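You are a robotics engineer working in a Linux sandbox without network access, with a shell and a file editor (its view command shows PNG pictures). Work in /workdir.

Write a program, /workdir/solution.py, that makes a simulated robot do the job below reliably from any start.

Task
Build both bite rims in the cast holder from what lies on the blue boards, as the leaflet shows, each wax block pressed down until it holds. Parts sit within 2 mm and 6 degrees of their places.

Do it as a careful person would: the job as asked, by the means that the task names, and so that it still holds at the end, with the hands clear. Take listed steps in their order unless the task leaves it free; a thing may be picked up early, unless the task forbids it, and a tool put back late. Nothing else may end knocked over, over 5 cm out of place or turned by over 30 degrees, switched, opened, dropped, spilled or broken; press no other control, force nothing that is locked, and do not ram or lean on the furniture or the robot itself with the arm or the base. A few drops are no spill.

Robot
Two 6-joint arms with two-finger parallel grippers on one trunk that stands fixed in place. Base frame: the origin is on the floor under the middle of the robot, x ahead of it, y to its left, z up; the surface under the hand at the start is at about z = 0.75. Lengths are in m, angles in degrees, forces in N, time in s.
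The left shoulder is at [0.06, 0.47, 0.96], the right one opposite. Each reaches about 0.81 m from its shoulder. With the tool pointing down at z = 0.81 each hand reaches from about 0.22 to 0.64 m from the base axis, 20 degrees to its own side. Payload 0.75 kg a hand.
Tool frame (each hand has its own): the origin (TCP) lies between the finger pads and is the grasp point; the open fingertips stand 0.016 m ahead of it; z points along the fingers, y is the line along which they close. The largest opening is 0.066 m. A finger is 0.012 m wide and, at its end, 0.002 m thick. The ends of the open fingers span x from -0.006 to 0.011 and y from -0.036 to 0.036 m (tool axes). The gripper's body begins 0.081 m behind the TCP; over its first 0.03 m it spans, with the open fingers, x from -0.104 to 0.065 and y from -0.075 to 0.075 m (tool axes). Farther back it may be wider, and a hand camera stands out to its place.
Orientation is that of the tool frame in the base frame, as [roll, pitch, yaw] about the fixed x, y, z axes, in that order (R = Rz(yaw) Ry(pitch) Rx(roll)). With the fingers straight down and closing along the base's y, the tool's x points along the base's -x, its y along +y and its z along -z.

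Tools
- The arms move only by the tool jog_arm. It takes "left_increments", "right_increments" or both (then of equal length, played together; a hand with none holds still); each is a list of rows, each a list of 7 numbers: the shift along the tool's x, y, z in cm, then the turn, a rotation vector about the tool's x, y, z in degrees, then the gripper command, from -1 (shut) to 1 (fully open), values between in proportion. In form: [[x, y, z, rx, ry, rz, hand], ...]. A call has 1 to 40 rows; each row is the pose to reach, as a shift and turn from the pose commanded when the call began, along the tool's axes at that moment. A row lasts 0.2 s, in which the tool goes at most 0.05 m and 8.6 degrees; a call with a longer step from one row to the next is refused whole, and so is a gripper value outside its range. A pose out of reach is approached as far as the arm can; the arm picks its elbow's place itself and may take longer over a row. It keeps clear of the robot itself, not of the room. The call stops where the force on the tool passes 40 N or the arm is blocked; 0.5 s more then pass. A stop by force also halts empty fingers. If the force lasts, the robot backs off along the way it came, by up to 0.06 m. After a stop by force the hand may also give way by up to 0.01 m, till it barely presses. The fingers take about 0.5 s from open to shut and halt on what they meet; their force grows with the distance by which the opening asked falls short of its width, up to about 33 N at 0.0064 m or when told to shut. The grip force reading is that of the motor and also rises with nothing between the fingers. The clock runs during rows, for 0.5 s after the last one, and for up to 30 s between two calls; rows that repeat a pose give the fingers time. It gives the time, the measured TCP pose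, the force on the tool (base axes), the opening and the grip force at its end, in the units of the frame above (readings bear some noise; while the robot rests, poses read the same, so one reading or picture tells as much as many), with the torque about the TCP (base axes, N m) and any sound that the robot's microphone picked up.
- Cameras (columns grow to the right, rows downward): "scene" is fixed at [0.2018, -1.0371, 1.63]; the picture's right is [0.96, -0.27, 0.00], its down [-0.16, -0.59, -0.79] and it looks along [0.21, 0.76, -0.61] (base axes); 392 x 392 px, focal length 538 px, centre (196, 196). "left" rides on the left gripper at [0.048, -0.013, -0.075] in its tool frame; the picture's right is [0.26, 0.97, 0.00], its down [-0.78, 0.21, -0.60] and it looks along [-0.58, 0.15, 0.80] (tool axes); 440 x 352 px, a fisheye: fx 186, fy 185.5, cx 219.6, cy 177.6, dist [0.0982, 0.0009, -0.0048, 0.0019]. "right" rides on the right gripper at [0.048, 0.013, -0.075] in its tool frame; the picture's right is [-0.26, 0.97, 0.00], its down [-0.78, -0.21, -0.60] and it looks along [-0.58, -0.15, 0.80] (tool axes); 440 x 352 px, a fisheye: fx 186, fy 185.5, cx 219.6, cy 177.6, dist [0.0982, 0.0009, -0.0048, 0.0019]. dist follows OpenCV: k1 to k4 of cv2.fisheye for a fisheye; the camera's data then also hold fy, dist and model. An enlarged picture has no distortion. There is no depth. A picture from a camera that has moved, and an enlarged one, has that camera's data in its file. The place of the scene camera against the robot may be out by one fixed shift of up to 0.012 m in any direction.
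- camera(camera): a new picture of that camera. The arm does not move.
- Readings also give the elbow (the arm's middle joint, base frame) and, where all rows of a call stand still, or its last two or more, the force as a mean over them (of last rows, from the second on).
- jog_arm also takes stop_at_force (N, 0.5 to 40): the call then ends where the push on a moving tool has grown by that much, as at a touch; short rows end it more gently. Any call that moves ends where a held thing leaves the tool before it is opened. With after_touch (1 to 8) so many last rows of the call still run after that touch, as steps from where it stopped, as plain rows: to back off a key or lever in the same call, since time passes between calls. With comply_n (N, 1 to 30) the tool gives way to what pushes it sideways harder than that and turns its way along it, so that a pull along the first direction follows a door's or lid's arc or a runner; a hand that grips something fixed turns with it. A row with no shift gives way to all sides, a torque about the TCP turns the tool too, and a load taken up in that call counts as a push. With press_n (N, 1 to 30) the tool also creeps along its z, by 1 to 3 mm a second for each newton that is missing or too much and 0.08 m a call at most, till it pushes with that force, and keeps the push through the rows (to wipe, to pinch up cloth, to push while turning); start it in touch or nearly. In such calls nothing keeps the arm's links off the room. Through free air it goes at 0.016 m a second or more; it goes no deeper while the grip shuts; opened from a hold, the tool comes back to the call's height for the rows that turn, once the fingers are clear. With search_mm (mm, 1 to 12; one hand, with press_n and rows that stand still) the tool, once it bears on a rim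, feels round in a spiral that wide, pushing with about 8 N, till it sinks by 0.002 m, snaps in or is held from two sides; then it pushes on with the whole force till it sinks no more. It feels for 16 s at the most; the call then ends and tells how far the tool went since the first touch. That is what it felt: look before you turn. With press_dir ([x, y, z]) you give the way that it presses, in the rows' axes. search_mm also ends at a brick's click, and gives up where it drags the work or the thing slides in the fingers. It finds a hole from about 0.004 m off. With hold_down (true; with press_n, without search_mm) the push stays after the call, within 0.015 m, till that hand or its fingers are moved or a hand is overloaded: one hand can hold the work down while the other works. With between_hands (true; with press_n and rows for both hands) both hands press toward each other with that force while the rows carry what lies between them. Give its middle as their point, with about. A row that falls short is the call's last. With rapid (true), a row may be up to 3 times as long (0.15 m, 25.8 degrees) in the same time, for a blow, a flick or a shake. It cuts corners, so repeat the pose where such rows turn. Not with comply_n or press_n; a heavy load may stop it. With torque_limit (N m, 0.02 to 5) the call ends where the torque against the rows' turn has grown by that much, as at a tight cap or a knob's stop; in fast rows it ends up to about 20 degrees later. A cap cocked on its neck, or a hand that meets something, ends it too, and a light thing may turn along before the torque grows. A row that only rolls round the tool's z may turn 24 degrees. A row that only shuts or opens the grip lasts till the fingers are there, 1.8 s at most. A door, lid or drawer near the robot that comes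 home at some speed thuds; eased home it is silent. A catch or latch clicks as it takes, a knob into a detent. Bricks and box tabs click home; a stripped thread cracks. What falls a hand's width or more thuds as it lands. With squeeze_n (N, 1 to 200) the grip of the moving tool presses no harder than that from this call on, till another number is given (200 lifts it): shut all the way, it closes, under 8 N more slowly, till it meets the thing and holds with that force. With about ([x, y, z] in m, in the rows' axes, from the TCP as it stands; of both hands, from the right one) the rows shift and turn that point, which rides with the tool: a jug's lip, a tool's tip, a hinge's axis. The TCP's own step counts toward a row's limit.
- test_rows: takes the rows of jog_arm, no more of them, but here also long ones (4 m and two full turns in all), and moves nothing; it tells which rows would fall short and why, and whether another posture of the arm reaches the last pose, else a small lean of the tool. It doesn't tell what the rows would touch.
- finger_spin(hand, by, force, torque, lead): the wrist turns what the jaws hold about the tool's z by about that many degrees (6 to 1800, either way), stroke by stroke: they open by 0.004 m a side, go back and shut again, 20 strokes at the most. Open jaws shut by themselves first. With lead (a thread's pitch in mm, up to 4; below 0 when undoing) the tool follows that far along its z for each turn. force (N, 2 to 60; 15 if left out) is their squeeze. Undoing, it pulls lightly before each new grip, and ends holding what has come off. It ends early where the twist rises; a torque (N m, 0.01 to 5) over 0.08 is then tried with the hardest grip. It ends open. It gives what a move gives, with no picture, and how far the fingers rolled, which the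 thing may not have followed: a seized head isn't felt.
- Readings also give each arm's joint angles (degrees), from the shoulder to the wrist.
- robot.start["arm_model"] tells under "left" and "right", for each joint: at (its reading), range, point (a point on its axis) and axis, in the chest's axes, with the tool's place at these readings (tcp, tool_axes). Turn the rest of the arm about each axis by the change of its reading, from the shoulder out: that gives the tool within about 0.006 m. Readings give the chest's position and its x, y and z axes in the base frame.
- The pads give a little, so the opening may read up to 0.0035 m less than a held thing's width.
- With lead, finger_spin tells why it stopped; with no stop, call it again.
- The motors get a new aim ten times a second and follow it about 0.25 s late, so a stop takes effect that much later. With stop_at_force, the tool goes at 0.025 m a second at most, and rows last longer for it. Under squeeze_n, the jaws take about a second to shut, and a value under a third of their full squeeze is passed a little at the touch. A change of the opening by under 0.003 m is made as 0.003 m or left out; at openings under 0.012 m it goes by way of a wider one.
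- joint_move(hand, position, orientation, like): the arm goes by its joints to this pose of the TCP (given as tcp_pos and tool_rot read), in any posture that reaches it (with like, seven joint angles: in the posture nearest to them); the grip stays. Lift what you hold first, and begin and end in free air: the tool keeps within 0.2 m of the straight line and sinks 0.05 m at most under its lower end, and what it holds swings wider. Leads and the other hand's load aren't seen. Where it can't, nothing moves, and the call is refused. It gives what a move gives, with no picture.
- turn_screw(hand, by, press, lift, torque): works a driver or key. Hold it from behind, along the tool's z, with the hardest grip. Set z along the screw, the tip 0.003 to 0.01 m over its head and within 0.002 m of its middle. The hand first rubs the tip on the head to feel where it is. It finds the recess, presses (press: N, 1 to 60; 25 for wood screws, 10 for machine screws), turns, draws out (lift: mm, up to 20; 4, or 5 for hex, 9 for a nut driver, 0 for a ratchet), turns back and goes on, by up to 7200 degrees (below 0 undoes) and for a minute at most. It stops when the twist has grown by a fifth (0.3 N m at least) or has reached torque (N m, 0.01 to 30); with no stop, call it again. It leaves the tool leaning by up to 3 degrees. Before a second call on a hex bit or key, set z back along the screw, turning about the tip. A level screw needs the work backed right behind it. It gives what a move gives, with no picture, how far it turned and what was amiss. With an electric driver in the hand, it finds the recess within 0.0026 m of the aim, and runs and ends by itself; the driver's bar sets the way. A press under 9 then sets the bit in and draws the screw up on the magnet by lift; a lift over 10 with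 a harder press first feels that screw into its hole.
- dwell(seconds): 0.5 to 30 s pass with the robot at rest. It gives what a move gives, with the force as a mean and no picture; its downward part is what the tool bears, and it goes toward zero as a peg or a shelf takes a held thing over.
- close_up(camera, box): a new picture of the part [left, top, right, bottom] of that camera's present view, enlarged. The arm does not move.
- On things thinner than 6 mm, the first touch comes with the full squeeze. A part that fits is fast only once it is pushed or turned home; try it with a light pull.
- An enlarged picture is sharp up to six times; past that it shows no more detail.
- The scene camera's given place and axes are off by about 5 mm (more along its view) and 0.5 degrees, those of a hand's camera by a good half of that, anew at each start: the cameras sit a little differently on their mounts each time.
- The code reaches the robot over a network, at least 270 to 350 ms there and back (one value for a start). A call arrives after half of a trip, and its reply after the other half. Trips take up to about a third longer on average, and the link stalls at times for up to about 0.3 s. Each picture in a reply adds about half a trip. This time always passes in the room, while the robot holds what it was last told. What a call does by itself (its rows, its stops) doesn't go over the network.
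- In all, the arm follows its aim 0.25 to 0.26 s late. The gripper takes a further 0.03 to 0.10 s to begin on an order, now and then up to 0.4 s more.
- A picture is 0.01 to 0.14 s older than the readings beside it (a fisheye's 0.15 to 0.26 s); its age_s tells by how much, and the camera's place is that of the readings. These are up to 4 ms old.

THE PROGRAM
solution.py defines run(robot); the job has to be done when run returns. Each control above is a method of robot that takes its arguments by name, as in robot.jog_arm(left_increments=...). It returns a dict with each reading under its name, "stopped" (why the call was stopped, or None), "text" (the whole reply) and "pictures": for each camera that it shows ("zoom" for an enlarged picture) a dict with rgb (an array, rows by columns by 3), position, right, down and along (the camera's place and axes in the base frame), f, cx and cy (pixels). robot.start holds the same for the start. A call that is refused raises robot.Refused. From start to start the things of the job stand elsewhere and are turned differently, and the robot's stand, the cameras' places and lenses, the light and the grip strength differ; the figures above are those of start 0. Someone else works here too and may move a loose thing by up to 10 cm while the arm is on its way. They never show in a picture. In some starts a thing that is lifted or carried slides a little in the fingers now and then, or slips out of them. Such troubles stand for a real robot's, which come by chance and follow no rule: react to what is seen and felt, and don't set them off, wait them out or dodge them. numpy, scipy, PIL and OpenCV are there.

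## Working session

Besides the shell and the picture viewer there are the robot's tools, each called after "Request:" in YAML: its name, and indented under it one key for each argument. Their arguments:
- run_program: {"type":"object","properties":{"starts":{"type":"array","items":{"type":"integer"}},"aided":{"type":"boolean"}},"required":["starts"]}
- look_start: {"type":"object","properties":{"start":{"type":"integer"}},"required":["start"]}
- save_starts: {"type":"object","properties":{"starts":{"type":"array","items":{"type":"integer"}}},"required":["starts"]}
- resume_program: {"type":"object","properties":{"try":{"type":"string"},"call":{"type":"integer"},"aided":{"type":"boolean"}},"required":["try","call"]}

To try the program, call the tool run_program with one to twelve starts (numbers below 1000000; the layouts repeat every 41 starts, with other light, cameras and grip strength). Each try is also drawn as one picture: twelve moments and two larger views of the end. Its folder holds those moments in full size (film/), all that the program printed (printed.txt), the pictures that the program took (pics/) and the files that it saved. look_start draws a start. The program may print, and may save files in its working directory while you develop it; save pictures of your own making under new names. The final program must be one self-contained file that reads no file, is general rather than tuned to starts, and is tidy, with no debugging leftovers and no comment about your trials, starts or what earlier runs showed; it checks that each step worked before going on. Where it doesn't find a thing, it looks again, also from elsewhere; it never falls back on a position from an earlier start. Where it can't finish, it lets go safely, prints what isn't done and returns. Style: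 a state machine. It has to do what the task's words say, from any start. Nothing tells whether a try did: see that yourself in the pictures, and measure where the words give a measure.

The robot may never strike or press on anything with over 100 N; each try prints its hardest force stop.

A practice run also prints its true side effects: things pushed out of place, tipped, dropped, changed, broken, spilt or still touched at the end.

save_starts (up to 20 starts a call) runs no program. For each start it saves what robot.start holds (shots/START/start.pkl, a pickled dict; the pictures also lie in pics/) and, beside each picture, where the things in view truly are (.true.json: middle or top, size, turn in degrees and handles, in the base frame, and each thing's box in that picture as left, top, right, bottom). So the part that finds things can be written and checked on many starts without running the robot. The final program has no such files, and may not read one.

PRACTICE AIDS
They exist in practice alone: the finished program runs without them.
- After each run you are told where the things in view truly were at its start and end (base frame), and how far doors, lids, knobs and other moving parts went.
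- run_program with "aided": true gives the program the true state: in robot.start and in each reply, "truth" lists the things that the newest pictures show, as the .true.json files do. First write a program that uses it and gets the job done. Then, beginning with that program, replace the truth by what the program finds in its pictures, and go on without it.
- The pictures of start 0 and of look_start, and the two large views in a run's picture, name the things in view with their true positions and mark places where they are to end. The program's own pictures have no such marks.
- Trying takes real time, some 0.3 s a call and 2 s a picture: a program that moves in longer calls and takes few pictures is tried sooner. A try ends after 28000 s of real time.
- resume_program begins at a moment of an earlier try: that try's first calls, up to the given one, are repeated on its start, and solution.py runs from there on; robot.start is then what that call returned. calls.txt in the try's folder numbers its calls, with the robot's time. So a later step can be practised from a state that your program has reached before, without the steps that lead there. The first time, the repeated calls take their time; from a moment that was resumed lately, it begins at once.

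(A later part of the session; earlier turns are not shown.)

```bash
cd /workdir; cat src/g_find.py src/h_calibrate.py; cat src/j_plan.py
```

```text
# ------------------------------------------------------------------ finding things

class PlanView:
    """A picture redrawn as seen from straight above, true to scale at the height of `centre`."""

    def __init__(self, picture, blinds, centre, half, pixel):
        ticks = np.arange(-round(half / pixel), round(half / pixel) + 1) * pixel
        self.grid = centre + np.dstack([*np.meshgrid(ticks, ticks), np.zeros((len(ticks),) * 2)])
        points = apply(inv(picture.T), self.grid)
        self.pixel, self.rgb = pixel, picture.sample(points)
        covered = hidden(points[::2, ::2].reshape(-1, 3), apply(blinds.T, blinds.shape.triangles))
        covered = cv2.resize(covered.reshape(points[::2, ::2].shape[:2]).astype(np.uint8), points.shape[:2])
        self.valid = picture.shows(points) & ~cv2.dilate(covered, np.ones((7, 7))).astype(bool)

    def stamp(self, polygons, half):
        """A mask that holds these polygons, given about its middle."""
        half = round(half / self.pixel)
        mask = np.zeros((2 * half + 1,) * 2, np.uint8)
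        for polygon in np.round((polygons[..., :2] / self.pixel + half) * 16).astype(np.int32):
            cv2.fillConvexPoly(mask, polygon, 255, cv2.LINE_8, 4)
        return mask.astype(np.float32) / 255

    def best_matches(self, evidence, templates):
        """For each template, its best rating and the place of that."""
        for template in templates:
            rating = cv2.filter2D(evidence * self.valid, -1, template, borderType=cv2.BORDER_CONSTANT)
            place = np.unravel_index(rating.argmax(), rating.shape)
            yield rating[place], self.grid[place]


def guess_holder(picture, blinds, centre):
    """Likely poses of the holder, from the two dark rims of its pockets."""
    top = 15 * MM
    view = PlanView(picture, blinds, np.r_[centre[:2], TABLE + top], 0.22, 2 * MM)
    light = np.log(view.rgb.mean(2) + 20)
    dark = np.minimum(cv2.morphologyEx(light, cv2.MORPH_BLACKHAT, np.ones((6, 6))), 0.6)
    rims = HOLDER.triangles[(HOLDER.triangles[:, :, 2] > top).all(1)]
    yaws = np.arange(0, 360, 5)
    masks = [view.stamp(rims @ rot(2, yaw).T, 0.1) for yaw in yaws]
    templates = [cv2.GaussianBlur(mask, (0, 0), 0.8) - cv2.GaussianBlur(mask, (0, 0), 4) for mask in masks]
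    matches = list(view.best_matches(dark, templates))
    ratings = np.array([rating for rating, _ in matches])
    best = ratings.argmax()
    opposite = np.where(abs((yaws - yaws[best]) % 360 - 180) < 20, ratings, -np.inf).argmax()
    return [pose(matches[n][1] - top * UP, rot(2, yaws[n])) for n in (best, opposite)]


def guess_part(shape, picture, blinds, centre, half):
    """Likely poses of a part, from the patches of its paint: a few turns for each patch."""
    width = (shape.high - shape.low)[:2].mean()
    view = PlanView(picture, blinds, centre, half, 2 * MM)
    evidence = painted(view.rgb, shape) * view.valid
    patch = (cv2.GaussianBlur(evidence, (0, 0), 0.35 * width / view.pixel)
             - cv2.GaussianBlur(evidence, (0, 0), 0.7 * width / view.pixel))
    peaks = (patch == cv2.dilate(patch, np.ones((9, 9)))) & (patch > 0.04)
    for spot in view.grid[peaks][np.argsort(-patch[peaks])[:3]]:
        near = PlanView(picture, blinds, spot, 0.8 * width + 12 * MM, width / 36)
        sight = (spot - picture.T[:3, 3]) / (spot - picture.T[:3, 3])[2]
        yaws = np.arange(0, 360, 10)
        templates = []
        for yaw in yaws:
            corners = (shape.triangles - shape.middle) @ rot(2, yaw).T
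            mask = near.stamp(corners - corners[..., 2:] * sight, width + 6 * MM)
            templates.append((1.6 * mask - 0.6 * cv2.dilate(mask, np.ones((7, 7)))) / mask.sum())
        matches = list(near.best_matches(painted(near.rgb, shape), templates))
        ratings = np.array([rating for rating, _ in matches])
        tops = [n for n in np.argsort(-ratings) if ratings[n] >= max(ratings[n - 1], ratings[n - len(yaws) + 1])]
        if ratings.max() > 0.25:
            yield [pose(matches[n][1], rot(2, yaws[n])) @ pose(-shape.middle)
                   for n in tops[:5] if ratings[n] > 0.85 * ratings.max()]


def silhouette(picture, body):
    filled = np.zeros(picture.rgb.shape[:2], np.uint8)
    for corners in apply(body.T, body.shape.triangles):
        cv2.fillConvexPoly(filled, np.clip(picture.project(corners), -999, 999).round().astype(np.int32), 1)
    return filled


def coverage(picture, body, blinds):
    """How much of a body's outline is filled with its paint, and how much of a band just outside it."""
    inside, free = silhouette(picture, body), silhouette(picture, blinds) == 0
    band = np.ones((2 * round(2 * MM * picture.f / np.linalg.norm(body.T[:3, 3])) + 1,) * 2)
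    ring = (cv2.dilate(inside, band) > cv2.dilate(inside, np.ones((3, 3)))) & free
    own = painted(picture.rgb, body.shape)
    inside = (inside > 0) & free
    return own[inside].sum() / (inside.sum() + 1), own[ring].sum() / (ring.sum() + 1)


ROUGH, FINE = (3, 2, 1.2, 0.6, 0.3), (1.5, 0.8, 0.4, 0.3)


def best_fit(pictures, shape, guesses, blinds, doubt):
    """Fits a shape from each guess (room poses) and returns the body that suits the pictures best."""
    bodies = [Body(shape, inv(pictures[0].T) @ guess) for guess in guesses]
    for body in bodies:
        fit(pictures, [body, blinds], [Link(None, body, body.T, doubt)], ROUGH)
    return max(bodies, key=lambda body: body.score)


def sight_part(shape, arm, picture, centre, half):
    """Yields the rating and room pose of each likely part of this shape in an enlarged picture."""
    fingers = arm.fingers()
    for guesses in guess_part(shape, picture, fingers, centre, half):
        if shape.straight:
            guesses.append(shape.rolled(guesses[0], 90))
        body = best_fit([picture], shape, guesses, fingers, within([5, 5, 3], [8, 8, 10]))
        inside, ring = coverage(picture, body, fingers)
        T = shape.raised(picture.T @ body.T, TABLE, picture.T[:3, 3])
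        if picture.shows(apply(body.T, shape.corners)).all():
            yield body.score * (inside - 0.5 * ring), shape.rolled(T, -90) if shape.straight and toppled(T) else T


# ------------------------------------------------------------------ calibration

@dataclass
class Sighting:
    """Where an arm's camera saw the holder and the fingers, in its own frame."""
    arm: Arm
    q: np.ndarray
    picture: Picture
    holder: np.ndarray
    fingers: np.ndarray = None


def sight_holder(arm, shape, centre, known=()):
    """Searches a new picture for the holder, which has this shape by now. Returns a sighting or None."""
    wide, fingers = arm.picture(), arm.fingers()
    guesses = guess_holder(wide, fingers, centre)
    pictures = [wide, arm.close_up(apply(guesses[0], HOLDER.corners))]
    body = best_fit(pictures, shape, [*guesses, *known], fingers, within(8, 4))
    return Sighting(arm, arm.q, wide, body.T) if body.score > 0.45 and body.seen > 0.3 else None


def calibrate(arms, sightings):
    """Sets the arms' errors so that all sightings agree. Returns the holder's pose and the misfit of each sighting."""
    def holder_at(x):
        return pose([x[0], x[1], TABLE], rot(2, x[2]))

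    def misfits(x):
        for arm, errors in zip(arms, x[3:].reshape(2, -1)):
            arm.errors = errors * arm.ERROR_SPREAD
        return np.array([gap_between(holder_at(x), s.arm.camera(s.q) @ s.holder, HOLDER.middle)
                         for s in sightings]) / [0.3, 0.3, 0.4, 0.2, 0.2, 0.12]

    def residuals(x):
        rows = [misfits(x).ravel(), x[3:]]
        for arm in arms:
            own = [s for s in sightings if s.arm is arm]
            rows.append(np.mean([(arm.tool(s.q) - arm.shoulder @ forward(s.q))[:3, 3] for s in own], 0) / (3 * MM))
            rows += [twist(arm.lens() @ s.fingers) / spread(0.3, 0.3) for s in own if s.fingers is not None]
        return np.concatenate(rows)

    seen = sightings[0].arm.camera(sightings[0].q) @ sightings[0].holder
    start = np.r_[seen[:2, 3], yaw_of(seen), np.concatenate([arm.errors / arm.ERROR_SPREAD for arm in arms])]
    x = least_squares(residuals, start, x_scale="jac", loss="soft_l1", f_scale=2.5, ftol=1e-4).x
    return holder_at(x), np.linalg.norm(misfits(x), axis=1)


def sight_fingers(sighting):
    body = Body(fingers_shape(66), inv(sighting.arm.lens()))
    fit([sighting.picture], [body], [Link(None, body, body.T, within(3, 0.25))], (4, 3, 2, 1, 0.5, 0.3))
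    sighting.fingers = body.T if body.score > 0.5 else None


# ------------------------------------------------------------------ planning

@functools.lru_cache(maxsize=None)
def finger_points(opening):
    points = fingers_shape(opening).points
    return points[(points[:, 2] > 0) | (np.arange(len(points)) % 5 == 0)]


class Reach:
    """The costs of holding a thing among the others."""

    def __init__(self, bench, part):
        self.bench, self.part = bench, part
        self.others = [thing for thing in bench.known() if thing is not part]
        self.skyline = bench.floor.skyline(self.others)
        self.cluttered = (bench.floor.from_clutter < 0.045) & (self.skyline < TABLE + MM)
        self.grounds = np.dstack([bench.floor.heights, widened(bench.floor.heights, 2)])
        self.outmost = bench.outmost(part.middle())

    def posture_cost(self, hold, poses):
        """The cost of a hold at one or many poses of the part: for strain, lean, and room for the hand's body."""
        arm, grip = hold
        tools = poses @ grip.T
        lean = np.degrees(np.arctan2(-tools[..., 2, 0], -tools[..., 2, 2]))
        body = apply_all(tools, BODY)
        cells = self.bench.floor.at(body)
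        room, clearance = (body[..., 2] - self.skyline[cells]).min(-1), arm.clearance(tools, grip.width + 14 * MM)
        cost = (strain(arm.joints(tools)) + strain(arm.joints(tools + pose(0.04 * UP) - np.eye(4)))) / 2
        cost = cost + grip.cost + ((lean + 6) / 22) ** 2
        cost = cost + 20 * ramp(room, 0.018, 0) ** 2 + 60 * ramp(clearance, 0.014, -0.01) ** 2
        cost = cost + 8 * (self.cluttered[cells] & (body[..., 2] < CRUISE)).any(-1)
        cost = cost + 40 * ramp(body[..., 0].max(-1), self.outmost - 0.01, self.outmost + 0.02)
        possible = (arm.sign * tools[..., 1, 3] > -0.25) & (room > 0) & (clearance > -0.015) & (abs(lean) < 65)
        return np.where(possible, cost, np.inf)

    def finger_cost(self, grip, T, play):
        """The cost of how near the fingers, opened by `play`, come to the bench and to other things."""
        points = apply(T @ grip.T, finger_points(round(min(grip.width + play, WIDEST) / MM)))
        underside = apply(T, self.part.shape.corners)[:, 2].min()
        ground = min((TABLE, TABLE + BOARD), key=lambda level: abs(level - underside))
        above = (points[:, 2:] - self.grounds[self.bench.floor.at(points)]).min(0)
        return ramp(above + np.clip(ground - underside, -4 * MM, 4 * MM), 1.2 * MM, -2.5 * MM) @ [25, 10] + sum(
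            other.shape.touches(apply(inv(other.T), points)) @ [25, 2, 0.5]
            for other in self.others if np.linalg.norm((other.T - T)[:3, 3]) < 0.17)

    def costs(self, holds, T, play):
        """The whole cost of each hold with the part at T."""
        costs = np.array([self.posture_cost(hold, T) for hold in holds])
        for n in np.flatnonzero(np.isfinite(costs)):
            costs[n] += self.finger_cost(holds[n][1], T, play)
        return costs


class Adjustment(Reach):
    """The costs of drawing the holder to places near its own, where the arms may reach a pocket better."""

    NEAR, MOST_TURN, GYRATION, STRAYING_COST = 0.038, 18, 0.07, 45

    def __init__(self, arms, bench, cast):
        super().__init__(bench, bench.holder)
        self.arms, self.cast = arms, cast
        self.rim = [part for part in bench.parts if part.nominal()[0, 3] * cast.seat[0, 3] > 0]
        self.holds = [(arm, grip) for arm in arms for grip in bench.holder.grips
                      if all(apply(grip.T, TIP)[0] * other.seat[0, 3] < 0 for other in bench.riders(bench.holder))]

    def effort(self, places):
        """The cost of building the rim with the holder in these places. Grips across the arch always find room."""
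        return sum(np.min([self.posture_cost((arm, grip), places @ part.nominal()).clip(max=60) for arm in self.arms
                           for grip in part.grips if abs(grip.T[0, 1]) > 0.8 and grip.cost < 3], axis=0)
                   for part in self.rim)

    def obstruction(self, places):
        """The cost of what lies in the holder's way to these places."""
        floor, outline = self.bench.floor, HOLDER.points[HOLDER.points[:, 2] < MM]
        loose = floor.footprints(part for part in self.others if part.offset is None)
        free = np.min([floor.depth(1 - loose), floor.room, floor.from_boards], axis=0)
        start, ends = apply(self.part.T, outline), apply_all(places, outline)
        return sum(15 * ramp(free[floor.at(start + share * (ends - start))].min(-1), 7 * MM, 0)
                   for share in (0.4, 0.7, 1))

    def pull_cost(self, hold, places):
        """The cost of a hold for the ways to these places. A pinch can hardly turn the holder against its own bent."""
        pinch, now = apply(hold[1].T, [TIP]), self.part.T
        (x, y, _), = pinch
        across, along, _ = apply_all(inv(now) @ places, pinch)[:, 0].T - pinch.T
        bent = (x * along - y * across) / (x * x + y * y + self.GYRATION ** 2)
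        wrench = np.degrees(abs(np.arcsin((inv(now) @ places)[:, 1, 0]) - bent))
        postures = self.costs([hold], now, 12 * MM) + self.posture_cost(hold, places)
        return postures / 3 + (wrench / 4) ** 2 + 100 * np.hypot(across, along) + 4 * self.cast.mishaps[hold]

    def best(self, threshold):
        """The arm, the grip and the new place of the holder, or None if that gains less than the threshold.

        The holder stays near its home unless the rim cannot be built there."""
        holder, home = self.part, self.bench.home
        strayed = steps_between(home, holder.T, 1.2 * self.NEAR, 1.5 * self.MOST_TURN) > 1
        bar = self.effort(holder.T) + self.STRAYING_COST * strayed - threshold
        if bar < 5:
            return None
        shifts = [share * self.NEAR * rot(2, way)[0] for share in (0.5, 1, 2, 3) for way in range(0, 360, 30)]
        places = np.array([shifted(home @ pose(rotation=rot(2, turn)), shift)
                           for shift in [0, *shifts] for turn in np.linspace(-self.MOST_TURN, self.MOST_TURN, 7)])
        astray = np.linalg.norm((places - home)[:, :3, 3], axis=1) > 1.2 * self.NEAR
        costs = np.array([self.pull_cost(hold, places) for hold in self.holds])
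        costs += self.effort(places) + self.obstruction(places) + self.STRAYING_COST * astray
        hold, place = np.unravel_index(costs.argmin(), costs.shape)
        return (*self.holds[hold], places[place]) if costs.min() < bar else None


class Route(Reach):
    """The costs of all ways to bring a part to its place: with one hold, or setting it down to take another."""

    STAGING_COST, SEAT_WEIGHT = 7, 1.5

    def __init__(self, arms, bench, part):
        super().__init__(bench, part)
        self.must_stage = part.askew and part.stagings < 5
        grips, stances = part.grips, [np.eye(3)]
        if toppled(part.T):
            grips, stances = grips + part.rolling_grips, stances + (ROLLED if part.shape.straight else OVERTURNED)
        self.holds = list(itertools.product(arms, grips))
        self.stages, crowding = self.find_stages(stances)
        mishaps = 3 * np.array([part.mishaps[hold] for hold in self.holds])
        at_stage = np.array([self.stage_costs(hold) for hold in self.holds]).T
        from_hold = at_seat = self.seat_costs(self.holds).min(0)
        for _ in range(4):
            self.from_stage = (at_stage + from_hold + mishaps).min(1) + crowding + self.STAGING_COST + 2 * part.stagings
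            by_stage = (at_stage + self.from_stage[:, None]).min(0, initial=np.inf)
            from_hold = np.minimum(at_seat, by_stage)
        self.from_hold = mishaps + (by_stage if self.must_stage else from_hold)

    def find_stages(self, stances):
        """Poses in which the part can be set down, the best of each district, and their cost for lack of room."""
        floor, shape, stages, costs = self.bench.floor, self.part.shape, [], []
        spots, gaps = floor.spots(), floor.depth(1 - floor.footprints(self.others))
        districts = spots[:, :2] // (0.04 * math.sqrt(len(stances))) @ [1000, 1]
        for stance, yaw in itertools.product(stances, range(0, 360, 30)):
            T = shape.stood(rot(2, yaw) @ stance, np.zeros(3))
            cells = floor.at(spots[:, None] + apply(T, shape.points[::len(shape.points) // 80]))
            room, gap = floor.room[cells].min(1), gaps[cells].min(1)
            cost = 3 * ramp(gap, 0.03, 0.008) + 3 * ramp(room, 0.014, 0.005)
            cost = cost + np.linalg.norm(spots - self.part.middle(), axis=1)
            order = np.argsort(cost)
            order = order[((room > 5 * MM) & (gap > 6 * MM))[order]]
            best = order[np.unique(districts[order], return_index=True)[1]]
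            stages += [shifted(T, spot) for spot in spots[best]]
            costs += list(cost[best])
        return np.reshape(stages, (-1, 4, 4)), np.array(costs)

    def stage_costs(self, hold):
        """The cost of a hold at each stage."""
        tips = apply_all(self.stages @ hold[1].T, fingertips(hold[1].width + 8 * MM))
        cramped = (tips[..., 2] < self.skyline[self.bench.floor.at(tips)]).any(-1)
        return self.posture_cost(hold, self.stages) + 5 * cramped

    def seat_costs(self, holds):
        """The cost of seating the part with each hold, for each of the poses that its place allows."""
        goals = self.part.twins(self.bench.place_of(self.part))
        return self.SEAT_WEIGHT * np.array([self.costs(holds, T, 7 * MM) for T in goals])

    def best_hold(self, present, loyalty):
        """The arm and grip with which to pick the part up; the present ones are kept if they are nearly as good."""
        costs = self.costs(self.holds, self.part.T, 12 * MM) + self.from_hold
        costs -= [loyalty * (hold == present) for hold in self.holds]
        if not np.isfinite(costs.min()):
            raise Lost(f"no hand can bring the {self.part.name} to its place")
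        return self.holds[costs.argmin()]

    def best_stage(self, hold, forced):
        """Where to set the held part down, or None if it is best seated as it is held."""
        costs = np.r_[np.inf if forced or self.must_stage else self.seat_costs([hold]).min(),
                      self.stage_costs(hold) + np.minimum(self.from_stage, 500)]
        if not np.isfinite(costs.min()):
            return self.part.shape.laid(self.part.T, self.bench.floor.under(self.part.middle()))
        return [None, *self.stages][costs.argmin()]
```

```bash
cd /workdir; cat src/i_parts.py
```

```text
# ------------------------------------------------------------------ the parts and how to hold them

SLIGHT_LEANS, STEEP_LEANS = range(-24, 25, 12), (-52, -44, -36, 36, 44, 52)
UPRIGHT_LEANS, ALL_LEANS = range(-56, 57, 8), range(-176, 180, 8)
ROLLED, OVERTURNED = [rot(1, 90), rot(1, -90), rot(1, 180)], [rot(0, -75), rot(0, 180)]


@dataclass(eq=False)
class Grip:
    """The tool's pose in a part's frame, and the part's width between the fingers."""
    T: np.ndarray
    width: float
    cost: float


def grips_at(x, y, z, direction, width, cost=0.0, leans=UPRIGHT_LEANS):
    """Grips that close along a direction (degrees from x) at many leans, reaching down to z at x, y (mm)."""
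    grips = []
    for turn, lean in itertools.product((90, 270), leans):
        R = rot(2, direction + turn) @ rot(1, lean) @ DOWN
        tip = np.array([x, y, z], float)
        if leans is not ALL_LEANS:
            corner = 4.85 * abs(R[2, 0])
            tip += corner * UP + (4.5 - corner) * R[:, 2] / -R[2, 2] * [1, 1, 0]
        grips.append(Grip(pose(tip * MM - R @ TIP, R), width * MM, cost))
    return grips


def arch_grips(angles, z, width, cost):
    """Grips that pinch the arch at these angles along it."""
    stations = [(*on_arch(angle), cost + ((angle - 90) / 38) ** 2) for angle in angles]
    return [grip for point, out, extra in stations
            for grip in grips_at(*point, z, math.degrees(math.atan2(out[1], out[0])), width, extra)]


def wall_grips():
    """Grips that pinch the holder by the middle of one of its pockets' longer walls."""
    corners = inset(POCKET_WALL, 1.4)
    return [grip for a, b in zip(corners, np.roll(corners, 1, 0)) for x in (-POCKET, POCKET) if math.dist(a, b) > 11
            for grip in grips_at(*(a + b) / 2 + [x, 0], POCKET_FLOOR + 0.3,
                                 math.degrees(math.atan2(*(b - a)[::-1])) + 90, 2.7, 40 / math.dist(a, b))]


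@dataclass(eq=False)
class Part:
    """A thing of the job. It belongs at `seat` on its base, and is lowered there by way of the heights `hovers`.

    `T` is its pose in the room, and `offset` that on its base once it is in place. In the fingers it tends to tilt by
    `wobble` degrees. Wax that is `askew` may be tilted by an unknown angle, and is laid flat before it is put on.
    A toppled part is righted with the `rolling_grips`."""
    name: str
    shape: Shape
    base: "Part" = None
    seat: np.ndarray = None
    grips: list = ()
    hovers: tuple = ()
    wax: bool = False
    rolling_grips: list = ()
    squeeze: float = FULL_SQUEEZE
    wobble: float = 0.8
    T: np.ndarray = None
    offset: np.ndarray = None
    askew: bool = False
    fell: bool = False
    stagings: int = 0
    suspicion: int = 0
    mishaps: collections.Counter = field(default_factory=collections.Counter)

    def nominal(self):
        """Its place in the holder's frame."""
        return np.eye(4) if self.base is None else self.base.nominal() @ self.seat

    def corners(self):
        return apply(self.T, self.shape.corners)

    def middle(self):
        return apply(self.T, self.shape.middle)

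    def twins(self, T):
        """The poses that look the same as this one."""
        return [T @ pose(rotation=rot(2, turn)) for turn in ((0, 180) if self.shape.straight else (0,))]


def leaflet(holder):
    """The parts in the order in which they are put on."""
    def at(x, y, z):
        return pose(np.array([x, y, z]) * MM)

    def cast(name, shape, x):
        grips = grips_at(0, 8, 6.5, 0, 58) + grips_at(0, 0.5, 6.5, 90, 57, 1.5)
        for skew in (12, -12):
            grips += grips_at(0, 12, 6.5, skew, 58, 25, STEEP_LEANS)
        return Part(name, shape, holder, at(x, 0, POCKET_FLOOR), grips, (7,),
                    rolling_grips=grips_at(0, 8, 6.5, 0, 58, 1, ALL_LEANS))

    def baseplate(name, shape, base, pinches, hovers):
        grips = grips_at(0, 8, 3, 0, 55) + arch_grips(pinches, 3.3, 15.5, 12)
        return Part(name, shape, base, at(0, 0, PLATE_LIFT), grips, hovers,
                    rolling_grips=grips_at(0, 6, 3.5, 0, 55.5, 1, ALL_LEANS), squeeze=12, wobble=2.5)

    def bars(paint, length, base, hovers):
        shape, across = bar_shape(paint, length), grips_at(0, 0, 3.5, 0, 10)
        for skew in (30, -30):
            across += grips_at(0, 0, 3.5, skew, 10, 14, STEEP_LEANS)
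        grips = across + grips_at(0, 0, 3.5, 90, length, 1.5) + grips_at(0, 0, 8.8, 90, length, 8, SLIGHT_LEANS)
        for y, z, cost in ((-7, 3.5, 3), (7, 3.5, 3), (0, 8.8, 7)):
            grips += grips_at(0, y, z, 0, 10, cost, SLIGHT_LEANS)
        rolling = grips_at(0, 0, 6, 90, length, 1.5, ALL_LEANS) + [
            Grip(shape.rolled(np.eye(4), roll) @ grip.T, 12 * MM, grip.cost + 3) for roll in (90, -90) for grip in across]
        return [Part(f"{which} {paint} block", shape, base, at(x, LEG_END - length / 2, PLATE_HEIGHT), grips, hovers,
                     wax=True, rolling_grips=rolling) for which, x in (("first", -LEG), ("second", LEG))]

    mint = cast("mint cast", cast_shape("mint", False), -POCKET)
    yellow = cast("yellow cast", cast_shape("yellow", True), POCKET)
    upper = baseplate("upper baseplate", baseplate_shape("magenta", True), mint, (30, 60, 90, 120, 150), (9,))
    lower = baseplate("lower baseplate", baseplate_shape("brown", False), yellow, (22, 158), (19, 8))
    curved = Part("curved block", curved_shape(), upper, at(0, 0, PLATE_HEIGHT),
                  arch_grips((30, 50, 70, 90, 110, 130, 150), 3.5, 10.5, 0), (3,),
                  wax=True, rolling_grips=grips_at(0, -6, 6, 0, 48.3, 3, ALL_LEANS), wobble=2.5)
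    return [mint, upper, curved, *bars("red", 24, upper, (15, 3)), yellow, lower, *bars("pink", 29.2, lower, (3,))]


# ------------------------------------------------------------------ what is where

CONVINCING = {"mint": 0.3, "yellow": 0.3, "magenta": 0.3, "brown": 0.3, "red": 0.4, "pink": 0.28}


def around(point, half):
    return point + half * np.array([(1, 1, 0), (1, -1, 0), (-1, 1, 0), (-1, -1, 0)])


def levelled(T, height):
    return pose([T[0, 3], T[1, 3], height], rot(2, yaw_of(T)))


def widened(image, cells):
    return cv2.dilate(image, np.ones((2 * cells + 1,) * 2))


class Prior:
    """A pose that a part may have, within so many mm and degrees about a pivot (room axes).

    It has to fit better than others by its handicap."""

    def __init__(self, T, pivot, shift, turn, handicap=0.0, askew=False):
        A = adjoint(inv(T) @ pose(pivot))
        self.T, self.doubt, self.handicap, self.askew = T, A @ within(shift, turn) @ A.T, handicap, askew


class Floor:
    """A map of where the pictures showed bare bench or bare board."""

    ORIGIN, CELL, SIZE = np.array([0.14, -0.7]), 2 * MM, (350, 700)

    def __init__(self):
        self.cells = self.ORIGIN + np.moveaxis(np.indices(self.SIZE), 0, -1) * self.CELL
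        self.votes, self.weight = np.zeros((2, *self.SIZE)), np.full((2, *self.SIZE), 1e-9)
        self.accounted = np.zeros(self.SIZE, np.uint8)
        self.update()

    def add(self, picture, blinds):
        covered = widened(silhouette(picture, blinds), 4)
        for n, (height, paint) in enumerate(((0, "bench"), (BOARD, "blue"))):
            points = apply(inv(picture.T), np.dstack([self.cells, np.full(self.SIZE, TABLE + height)]))
            free = cv2.remap(covered, picture.project(points).astype(np.float32), None, cv2.INTER_NEAREST) == 0
            weight = picture.shows(points) * free * np.linalg.norm(points, axis=2) ** -6
            self.votes[n] += weight * likeness(picture.sample(points), paint)
            self.weight[n] += weight
        self.update()

    def account_for(self, thing):
        """Counts the ground that a known thing hides as bare."""
        self.accounted |= widened(self.footprints([thing]), 7)
        self.update()

    def update(self):
        bench, blue = (self.votes / self.weight > 0.4).astype(np.uint8)
        blue, boards = cv2.morphologyEx(blue, cv2.MORPH_OPEN, np.ones((9, 9))), np.zeros_like(blue)
        for patch in cv2.findContours(blue, cv2.RETR_EXTERNAL, cv2.CHAIN_APPROX_SIMPLE)[0]:
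            if cv2.contourArea(patch) * self.CELL ** 2 > 0.008:
                cv2.fillConvexPoly(boards, cv2.boxPoints(cv2.minAreaRect(patch)).round().astype(np.int32), 1)
        front = boards.any(1).argmax()
        bench, blue = (bench | self.accounted) & ~boards, (blue | self.accounted) & boards
        bulky = 1 - cv2.morphologyEx(bench | boards, cv2.MORPH_CLOSE, np.ones((33, 33)))
        bulky[:front + 60], bench[:front] = 0, 0
        self.heights = TABLE + BOARD * boards
        self.room, self.from_boards = self.depth(bench) + self.depth(blue), self.depth(1 - boards)
        self.from_clutter = self.depth(1 - bulky)

    def depth(self, mask):
        """How far each cell lies inside a mask."""
        return self.CELL * cv2.distanceTransform(mask, cv2.DIST_L2, 5)

    def at(self, points):
        cell = np.clip(np.round((points[..., :2] - self.ORIGIN) / self.CELL).astype(int), 0, np.array(self.SIZE) - 1)
        return cell[..., 0], cell[..., 1]

    def under(self, point):
        """The height at which a thing rests that has its weight over this point."""
        return self.heights[self.at(around(point, 2 * MM))].max()

    def headroom(self, points):
        """How low a loaded hand may pass over these points."""
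        return np.interp(self.from_clutter[self.at(points)], [0.07, 0.12], [CRUISE, CARRY])

    def footprints(self, things):
        mask = np.zeros(self.SIZE, np.uint8)
        for thing in things:
            cv2.fillConvexPoly(mask, cv2.convexHull(np.c_[self.at(thing.corners())[::-1]].astype(np.int32)), 1)
        return mask

    def skyline(self, things):
        """The heights of the bench with these things on it, and a margin around each."""
        tops = [self.footprints([thing]) * thing.corners()[:, 2].max() for thing in things]
        return widened(np.max([self.heights, *tops], axis=0), 6)

    def spots(self):
        """Bare places on and near the boards."""
        chosen = np.zeros(self.SIZE, bool)
        chosen[::5, ::5] = True
        chosen &= (self.room > 8 * MM) & (self.from_boards < 0.14) & (self.from_clutter > 0.04)
        return np.c_[self.cells[chosen], self.heights[chosen]]


class Bench:
    """All that is known of where things are."""

    def __init__(self):
        self.holder, self.home = Part("cast holder", HOLDER, grips=wall_grips()), None
        self.parts = leaflet(self.holder)
        self.floor, self.free_depth = Floor(), SURELY_FREE
        self.letdowns = []

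    def known(self):
        """The things whose poses are known. Wax that holds counts as a piece of its base."""
        return [thing for thing in (self.holder, *self.parts)
                if thing.T is not None and not (thing.wax and thing.offset is not None)]

    def built(self):
        return [part for part in self.parts if part.offset is not None]

    def riders(self, thing):
        return [part for part in self.built() if part.base is thing]

    def assembly(self):
        """The holder and all that is built on it, as one shape."""
        return Shape.joined((thing.shape, inv(self.holder.T) @ thing.T) for thing in self.known()
                            if thing is self.holder or thing.offset is not None)

    def outmost(self, point):
        """How far out the hand may go at a point without meeting what stands at the back of the bench."""
        return max(self.free_depth, point[0] + 0.06)

    def move(self, thing, T):
        thing.T = T
        for part in self.riders(thing):
            self.move(part, T @ part.offset)

    def fix(self, part):
        """Records a part as sitting on its base. The snap centres wax on its seat and makes it one with the base."""
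        part.offset = levelled(inv(part.base.T) @ part.T, part.seat[2, 3])
        if part.wax:
            part.offset = turned(part.seat, part.offset[:3, :3], apply(part.seat, part.shape.middle))
            part.base.shape = Shape.joined([(part.base.shape, np.eye(4)), (part.shape, part.offset)])
        self.move(part, part.base.T @ part.offset)

    def unfix(self, part):
        """Records a part as loose again. Wax that holds stays on it."""
        part.offset = None
        for rider in self.riders(part):
            if not rider.wax:
                self.unfix(rider)

    def place_of(self, part):
        """Where a part belongs: midway between its place on its base and its place on the holder."""
        on_base = part.base.T @ part.seat
        half = twist(inv(on_base) @ self.holder.T @ part.nominal()) * [0.5, 0.5, 0, 0, 0, 0.5]
        return on_base @ untwist(half)

    def miss(self, part):
        """How far a part is from its place: across and up (mm), and turned (degrees)."""
        gap = min((gap_between(np.eye(4), inv(self.place_of(part)) @ T, part.shape.middle) for T in part.twins(part.T)),
                  key=lambda gap: abs(gap[3:]).sum())
        return np.linalg.norm(gap[:2]), gap[2], np.linalg.norm(gap[3:])

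    def in_place(self, part, slack=1.0):
        return (np.array(self.miss(part)) < slack * np.array([1.7, 2.2, 4.5])).all()

    def other_stances(self, part):
        """How else a part may lie: one stood on end may have fallen flat, and one that was dropped may be upside down.

        A straight block may be on its side instead of upright, or the reverse. Its top and bottom look alike;
        on its side it is taken to have rolled off a board."""
        def likelihood(T):
            return round(T[2, 2]) + self.floor.from_boards[self.floor.at(part.middle() + 0.015 * T[:3, 2])]

        shape, heel = part.shape, pose([0, part.shape.high[1], 0])
        if shape.straight:
            return [max((shape.rolled(part.T, roll) for roll in (90, -90)), key=likelihood)]
        if abs(part.T[2, 2]) < 0.5:
            return [levelled(part.T @ heel, self.floor.under(part.middle())) @ inv(heel)]
        return [shape.rolled(part.T, 180)] if part.fell and not part.wax else []

    def lying(self, part, any_stance=True):
        """Priors for a loose part about where it was: flat on the bench or board, or else tilted."""
        if part.base.T is not None and self.miss(part)[0] < 12 and not toppled(part.T):
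            return self.seated(part)
        on_edge, priors = np.ptp(self.floor.heights[self.floor.at(part.corners())]) > 0, []
        for n, T in enumerate([part.T] + (self.other_stances(part) if any_stance else [])):
            middle = apply(T, part.shape.middle)
            flat = part.shape.laid(T, self.floor.under(middle))
            handicap = 0.02 * n + 0.13 * (T[2, 2] < -0.5 and not part.wax)
            priors += [Prior(flat, middle, [4, 4, 1.3], [0.4, 0.4, 6], handicap, on_edge),
                       Prior(T, middle, 4, [12, 12, 6], handicap + (0.06 if on_edge else 0.14), True)]
        return priors

    def seated(self, part):
        """Priors for a part that was let go on its base: down in its place, or else caught or perched on something."""
        flat, middle = part.base.T @ levelled(inv(part.base.T) @ part.T, part.seat[2, 3]), part.middle()
        return [Prior(flat, middle, [1.5, 1.5, 1], [0.4, 0.4, 3]),
                *(Prior(T, middle, 3, 6, 0.07) for T in (part.T, shifted(flat, 7 * MM * UP)))]

    def track(self, arm, picture, part, prior, widths, at_holder):
        """Fits a part from a prior, and if asked what it is to sit on. Returns the fitted bodies."""
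        eye, holder, base = inv(picture.T), self.holder, part.base
        bodies = {thing: Body(thing.shape, eye @ thing.T, fixed=True) for thing in self.known()
                  if np.linalg.norm(thing.middle() - part.middle()) < 0.15 or thing is holder or thing is base}
        bodies[part].T = eye @ prior.T
        links = [Link(None, bodies[part], bodies[part].T, prior.doubt)]
        if at_holder:
            links.append(Link(None, bodies[holder], bodies[holder].T, within([3, 3, 0.7], [0.2, 0.2, 2])))
            if base is not holder:
                links.append(Link(bodies[holder], bodies[base], inv(holder.T) @ base.T,
                                  within([0.7, 0.7, 0.15], [0.2, 0.2, 1.2])))
        for link in links:
            link.body.fixed = False
        fit([picture], [arm.fingers(), *bodies.values()], links, widths)
        return {thing: body for thing, body in bodies.items() if not body.fixed}

    def observe(self, arm, part, priors, widths, at_holder):
        """Takes a picture of a part and corrects its pose, and those of its base and the holder if asked."""
        holder, base, focus = self.holder, part.base, part.corners()
        self.move(holder, levelled(holder.T, TABLE))
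        if at_holder:
            focus = np.r_[focus, around(apply(holder.T, [np.sign(part.nominal()[0, 3]) * POCKET * MM, 0, 0.015]), 0.03)]
        picture = arm.close_up(focus)
        fits = {prior: self.track(arm, picture, part, prior, widths, at_holder) for prior in priors}
        most = max(bodies[part].seen for bodies in fits.values()) + MM

        def merit(prior):
            body = fits[prior][part]
            sunk = TABLE - apply(picture.T @ body.T, part.shape.corners)[:, 2].min()
            return body.merit - prior.handicap - ramp(body.seen / most, 0.5, 0) - 0.2 * ramp(sunk, 3 * MM, 10 * MM)

        prior = max(fits, key=merit)
        bodies = fits[prior]
        for thing, least in ((holder, 0.35), (base, 0.22)):
            if thing in bodies and bodies[thing].seen > 0.05 and bodies[thing].score < least:
                raise Upset(f"the {thing.name} is not where it was expected")
        if bodies[part].score < 0.38:
            raise Lost(f"the {part.name} is not where it was expected")
        if at_holder:
            self.move(holder, picture.T @ bodies[holder].T)
            if base is not holder:
                base.T = picture.T @ bodies[base].T
                self.fix(base)
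        self.move(part, part.shape.raised(picture.T @ bodies[part].T, TABLE - 3 * MM, picture.T[:3, 3]))
        part.askew = part.wax and prior.askew

    def scan(self, arm, centre, shapes, heights=(TABLE,)):
        """Searches the bench about a point for loose parts of these shapes. Returns (rating, shape, pose) of each."""
        overview, finds = arm.close_up(around(centre, 0.12)), []
        self.floor.add(overview, arm.fingers())
        for shape, height in itertools.product(shapes, heights):
            enough, middle = CONVINCING[shape.paint[0]], np.r_[centre[:2], height + shape.middle[2] + 3 * MM]
            for rating, T in sight_part(shape, arm, overview, middle, 0.13):
                spot = apply(T, shape.middle)
                if rating > 0.6 * enough and not self.taken(spot, shape):
                    finds += [(rating, shape, T) for rating, T in
                              sight_part(shape, arm, arm.close_up(around(spot, 0.035)), spot, 0.06) if rating > enough]
        return finds

    def taken(self, spot, shape):
        """Whether a known part of this paint already lies at a spot."""
        return any(part.shape.paint[0] == shape.paint[0] and
                   part.shape.touches(apply(inv(part.T), [np.r_[spot[:2], part.corners()[:, 2].min()]]))[-1]
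                   for part in self.parts if part.T is not None)

    def assign(self, finds, choosy=False):
        """Gives each missing part the best find of its shape.

        Finds count less far from the boards, and where an earlier one has not stood up to a closer look."""
        def merit(find):
            rating, shape, T = find
            spot = apply(T, shape.middle)
            return (rating - 2 * max(self.floor.from_boards[self.floor.at(spot)] - 0.1, 0)
                    - sum(0.1 for letdown in self.letdowns if np.linalg.norm(letdown - spot) < 0.015))

        for part, find in itertools.product(self.parts, sorted(finds, key=merit, reverse=True)):
            _, shape, T = find
            if part.T is None and shape is part.shape and not self.taken(apply(T, shape.middle), shape):
                if not choosy or merit(find) > CONVINCING[shape.paint[0]]:
                    self.move(part, T)
                    self.floor.account_for(part)
```

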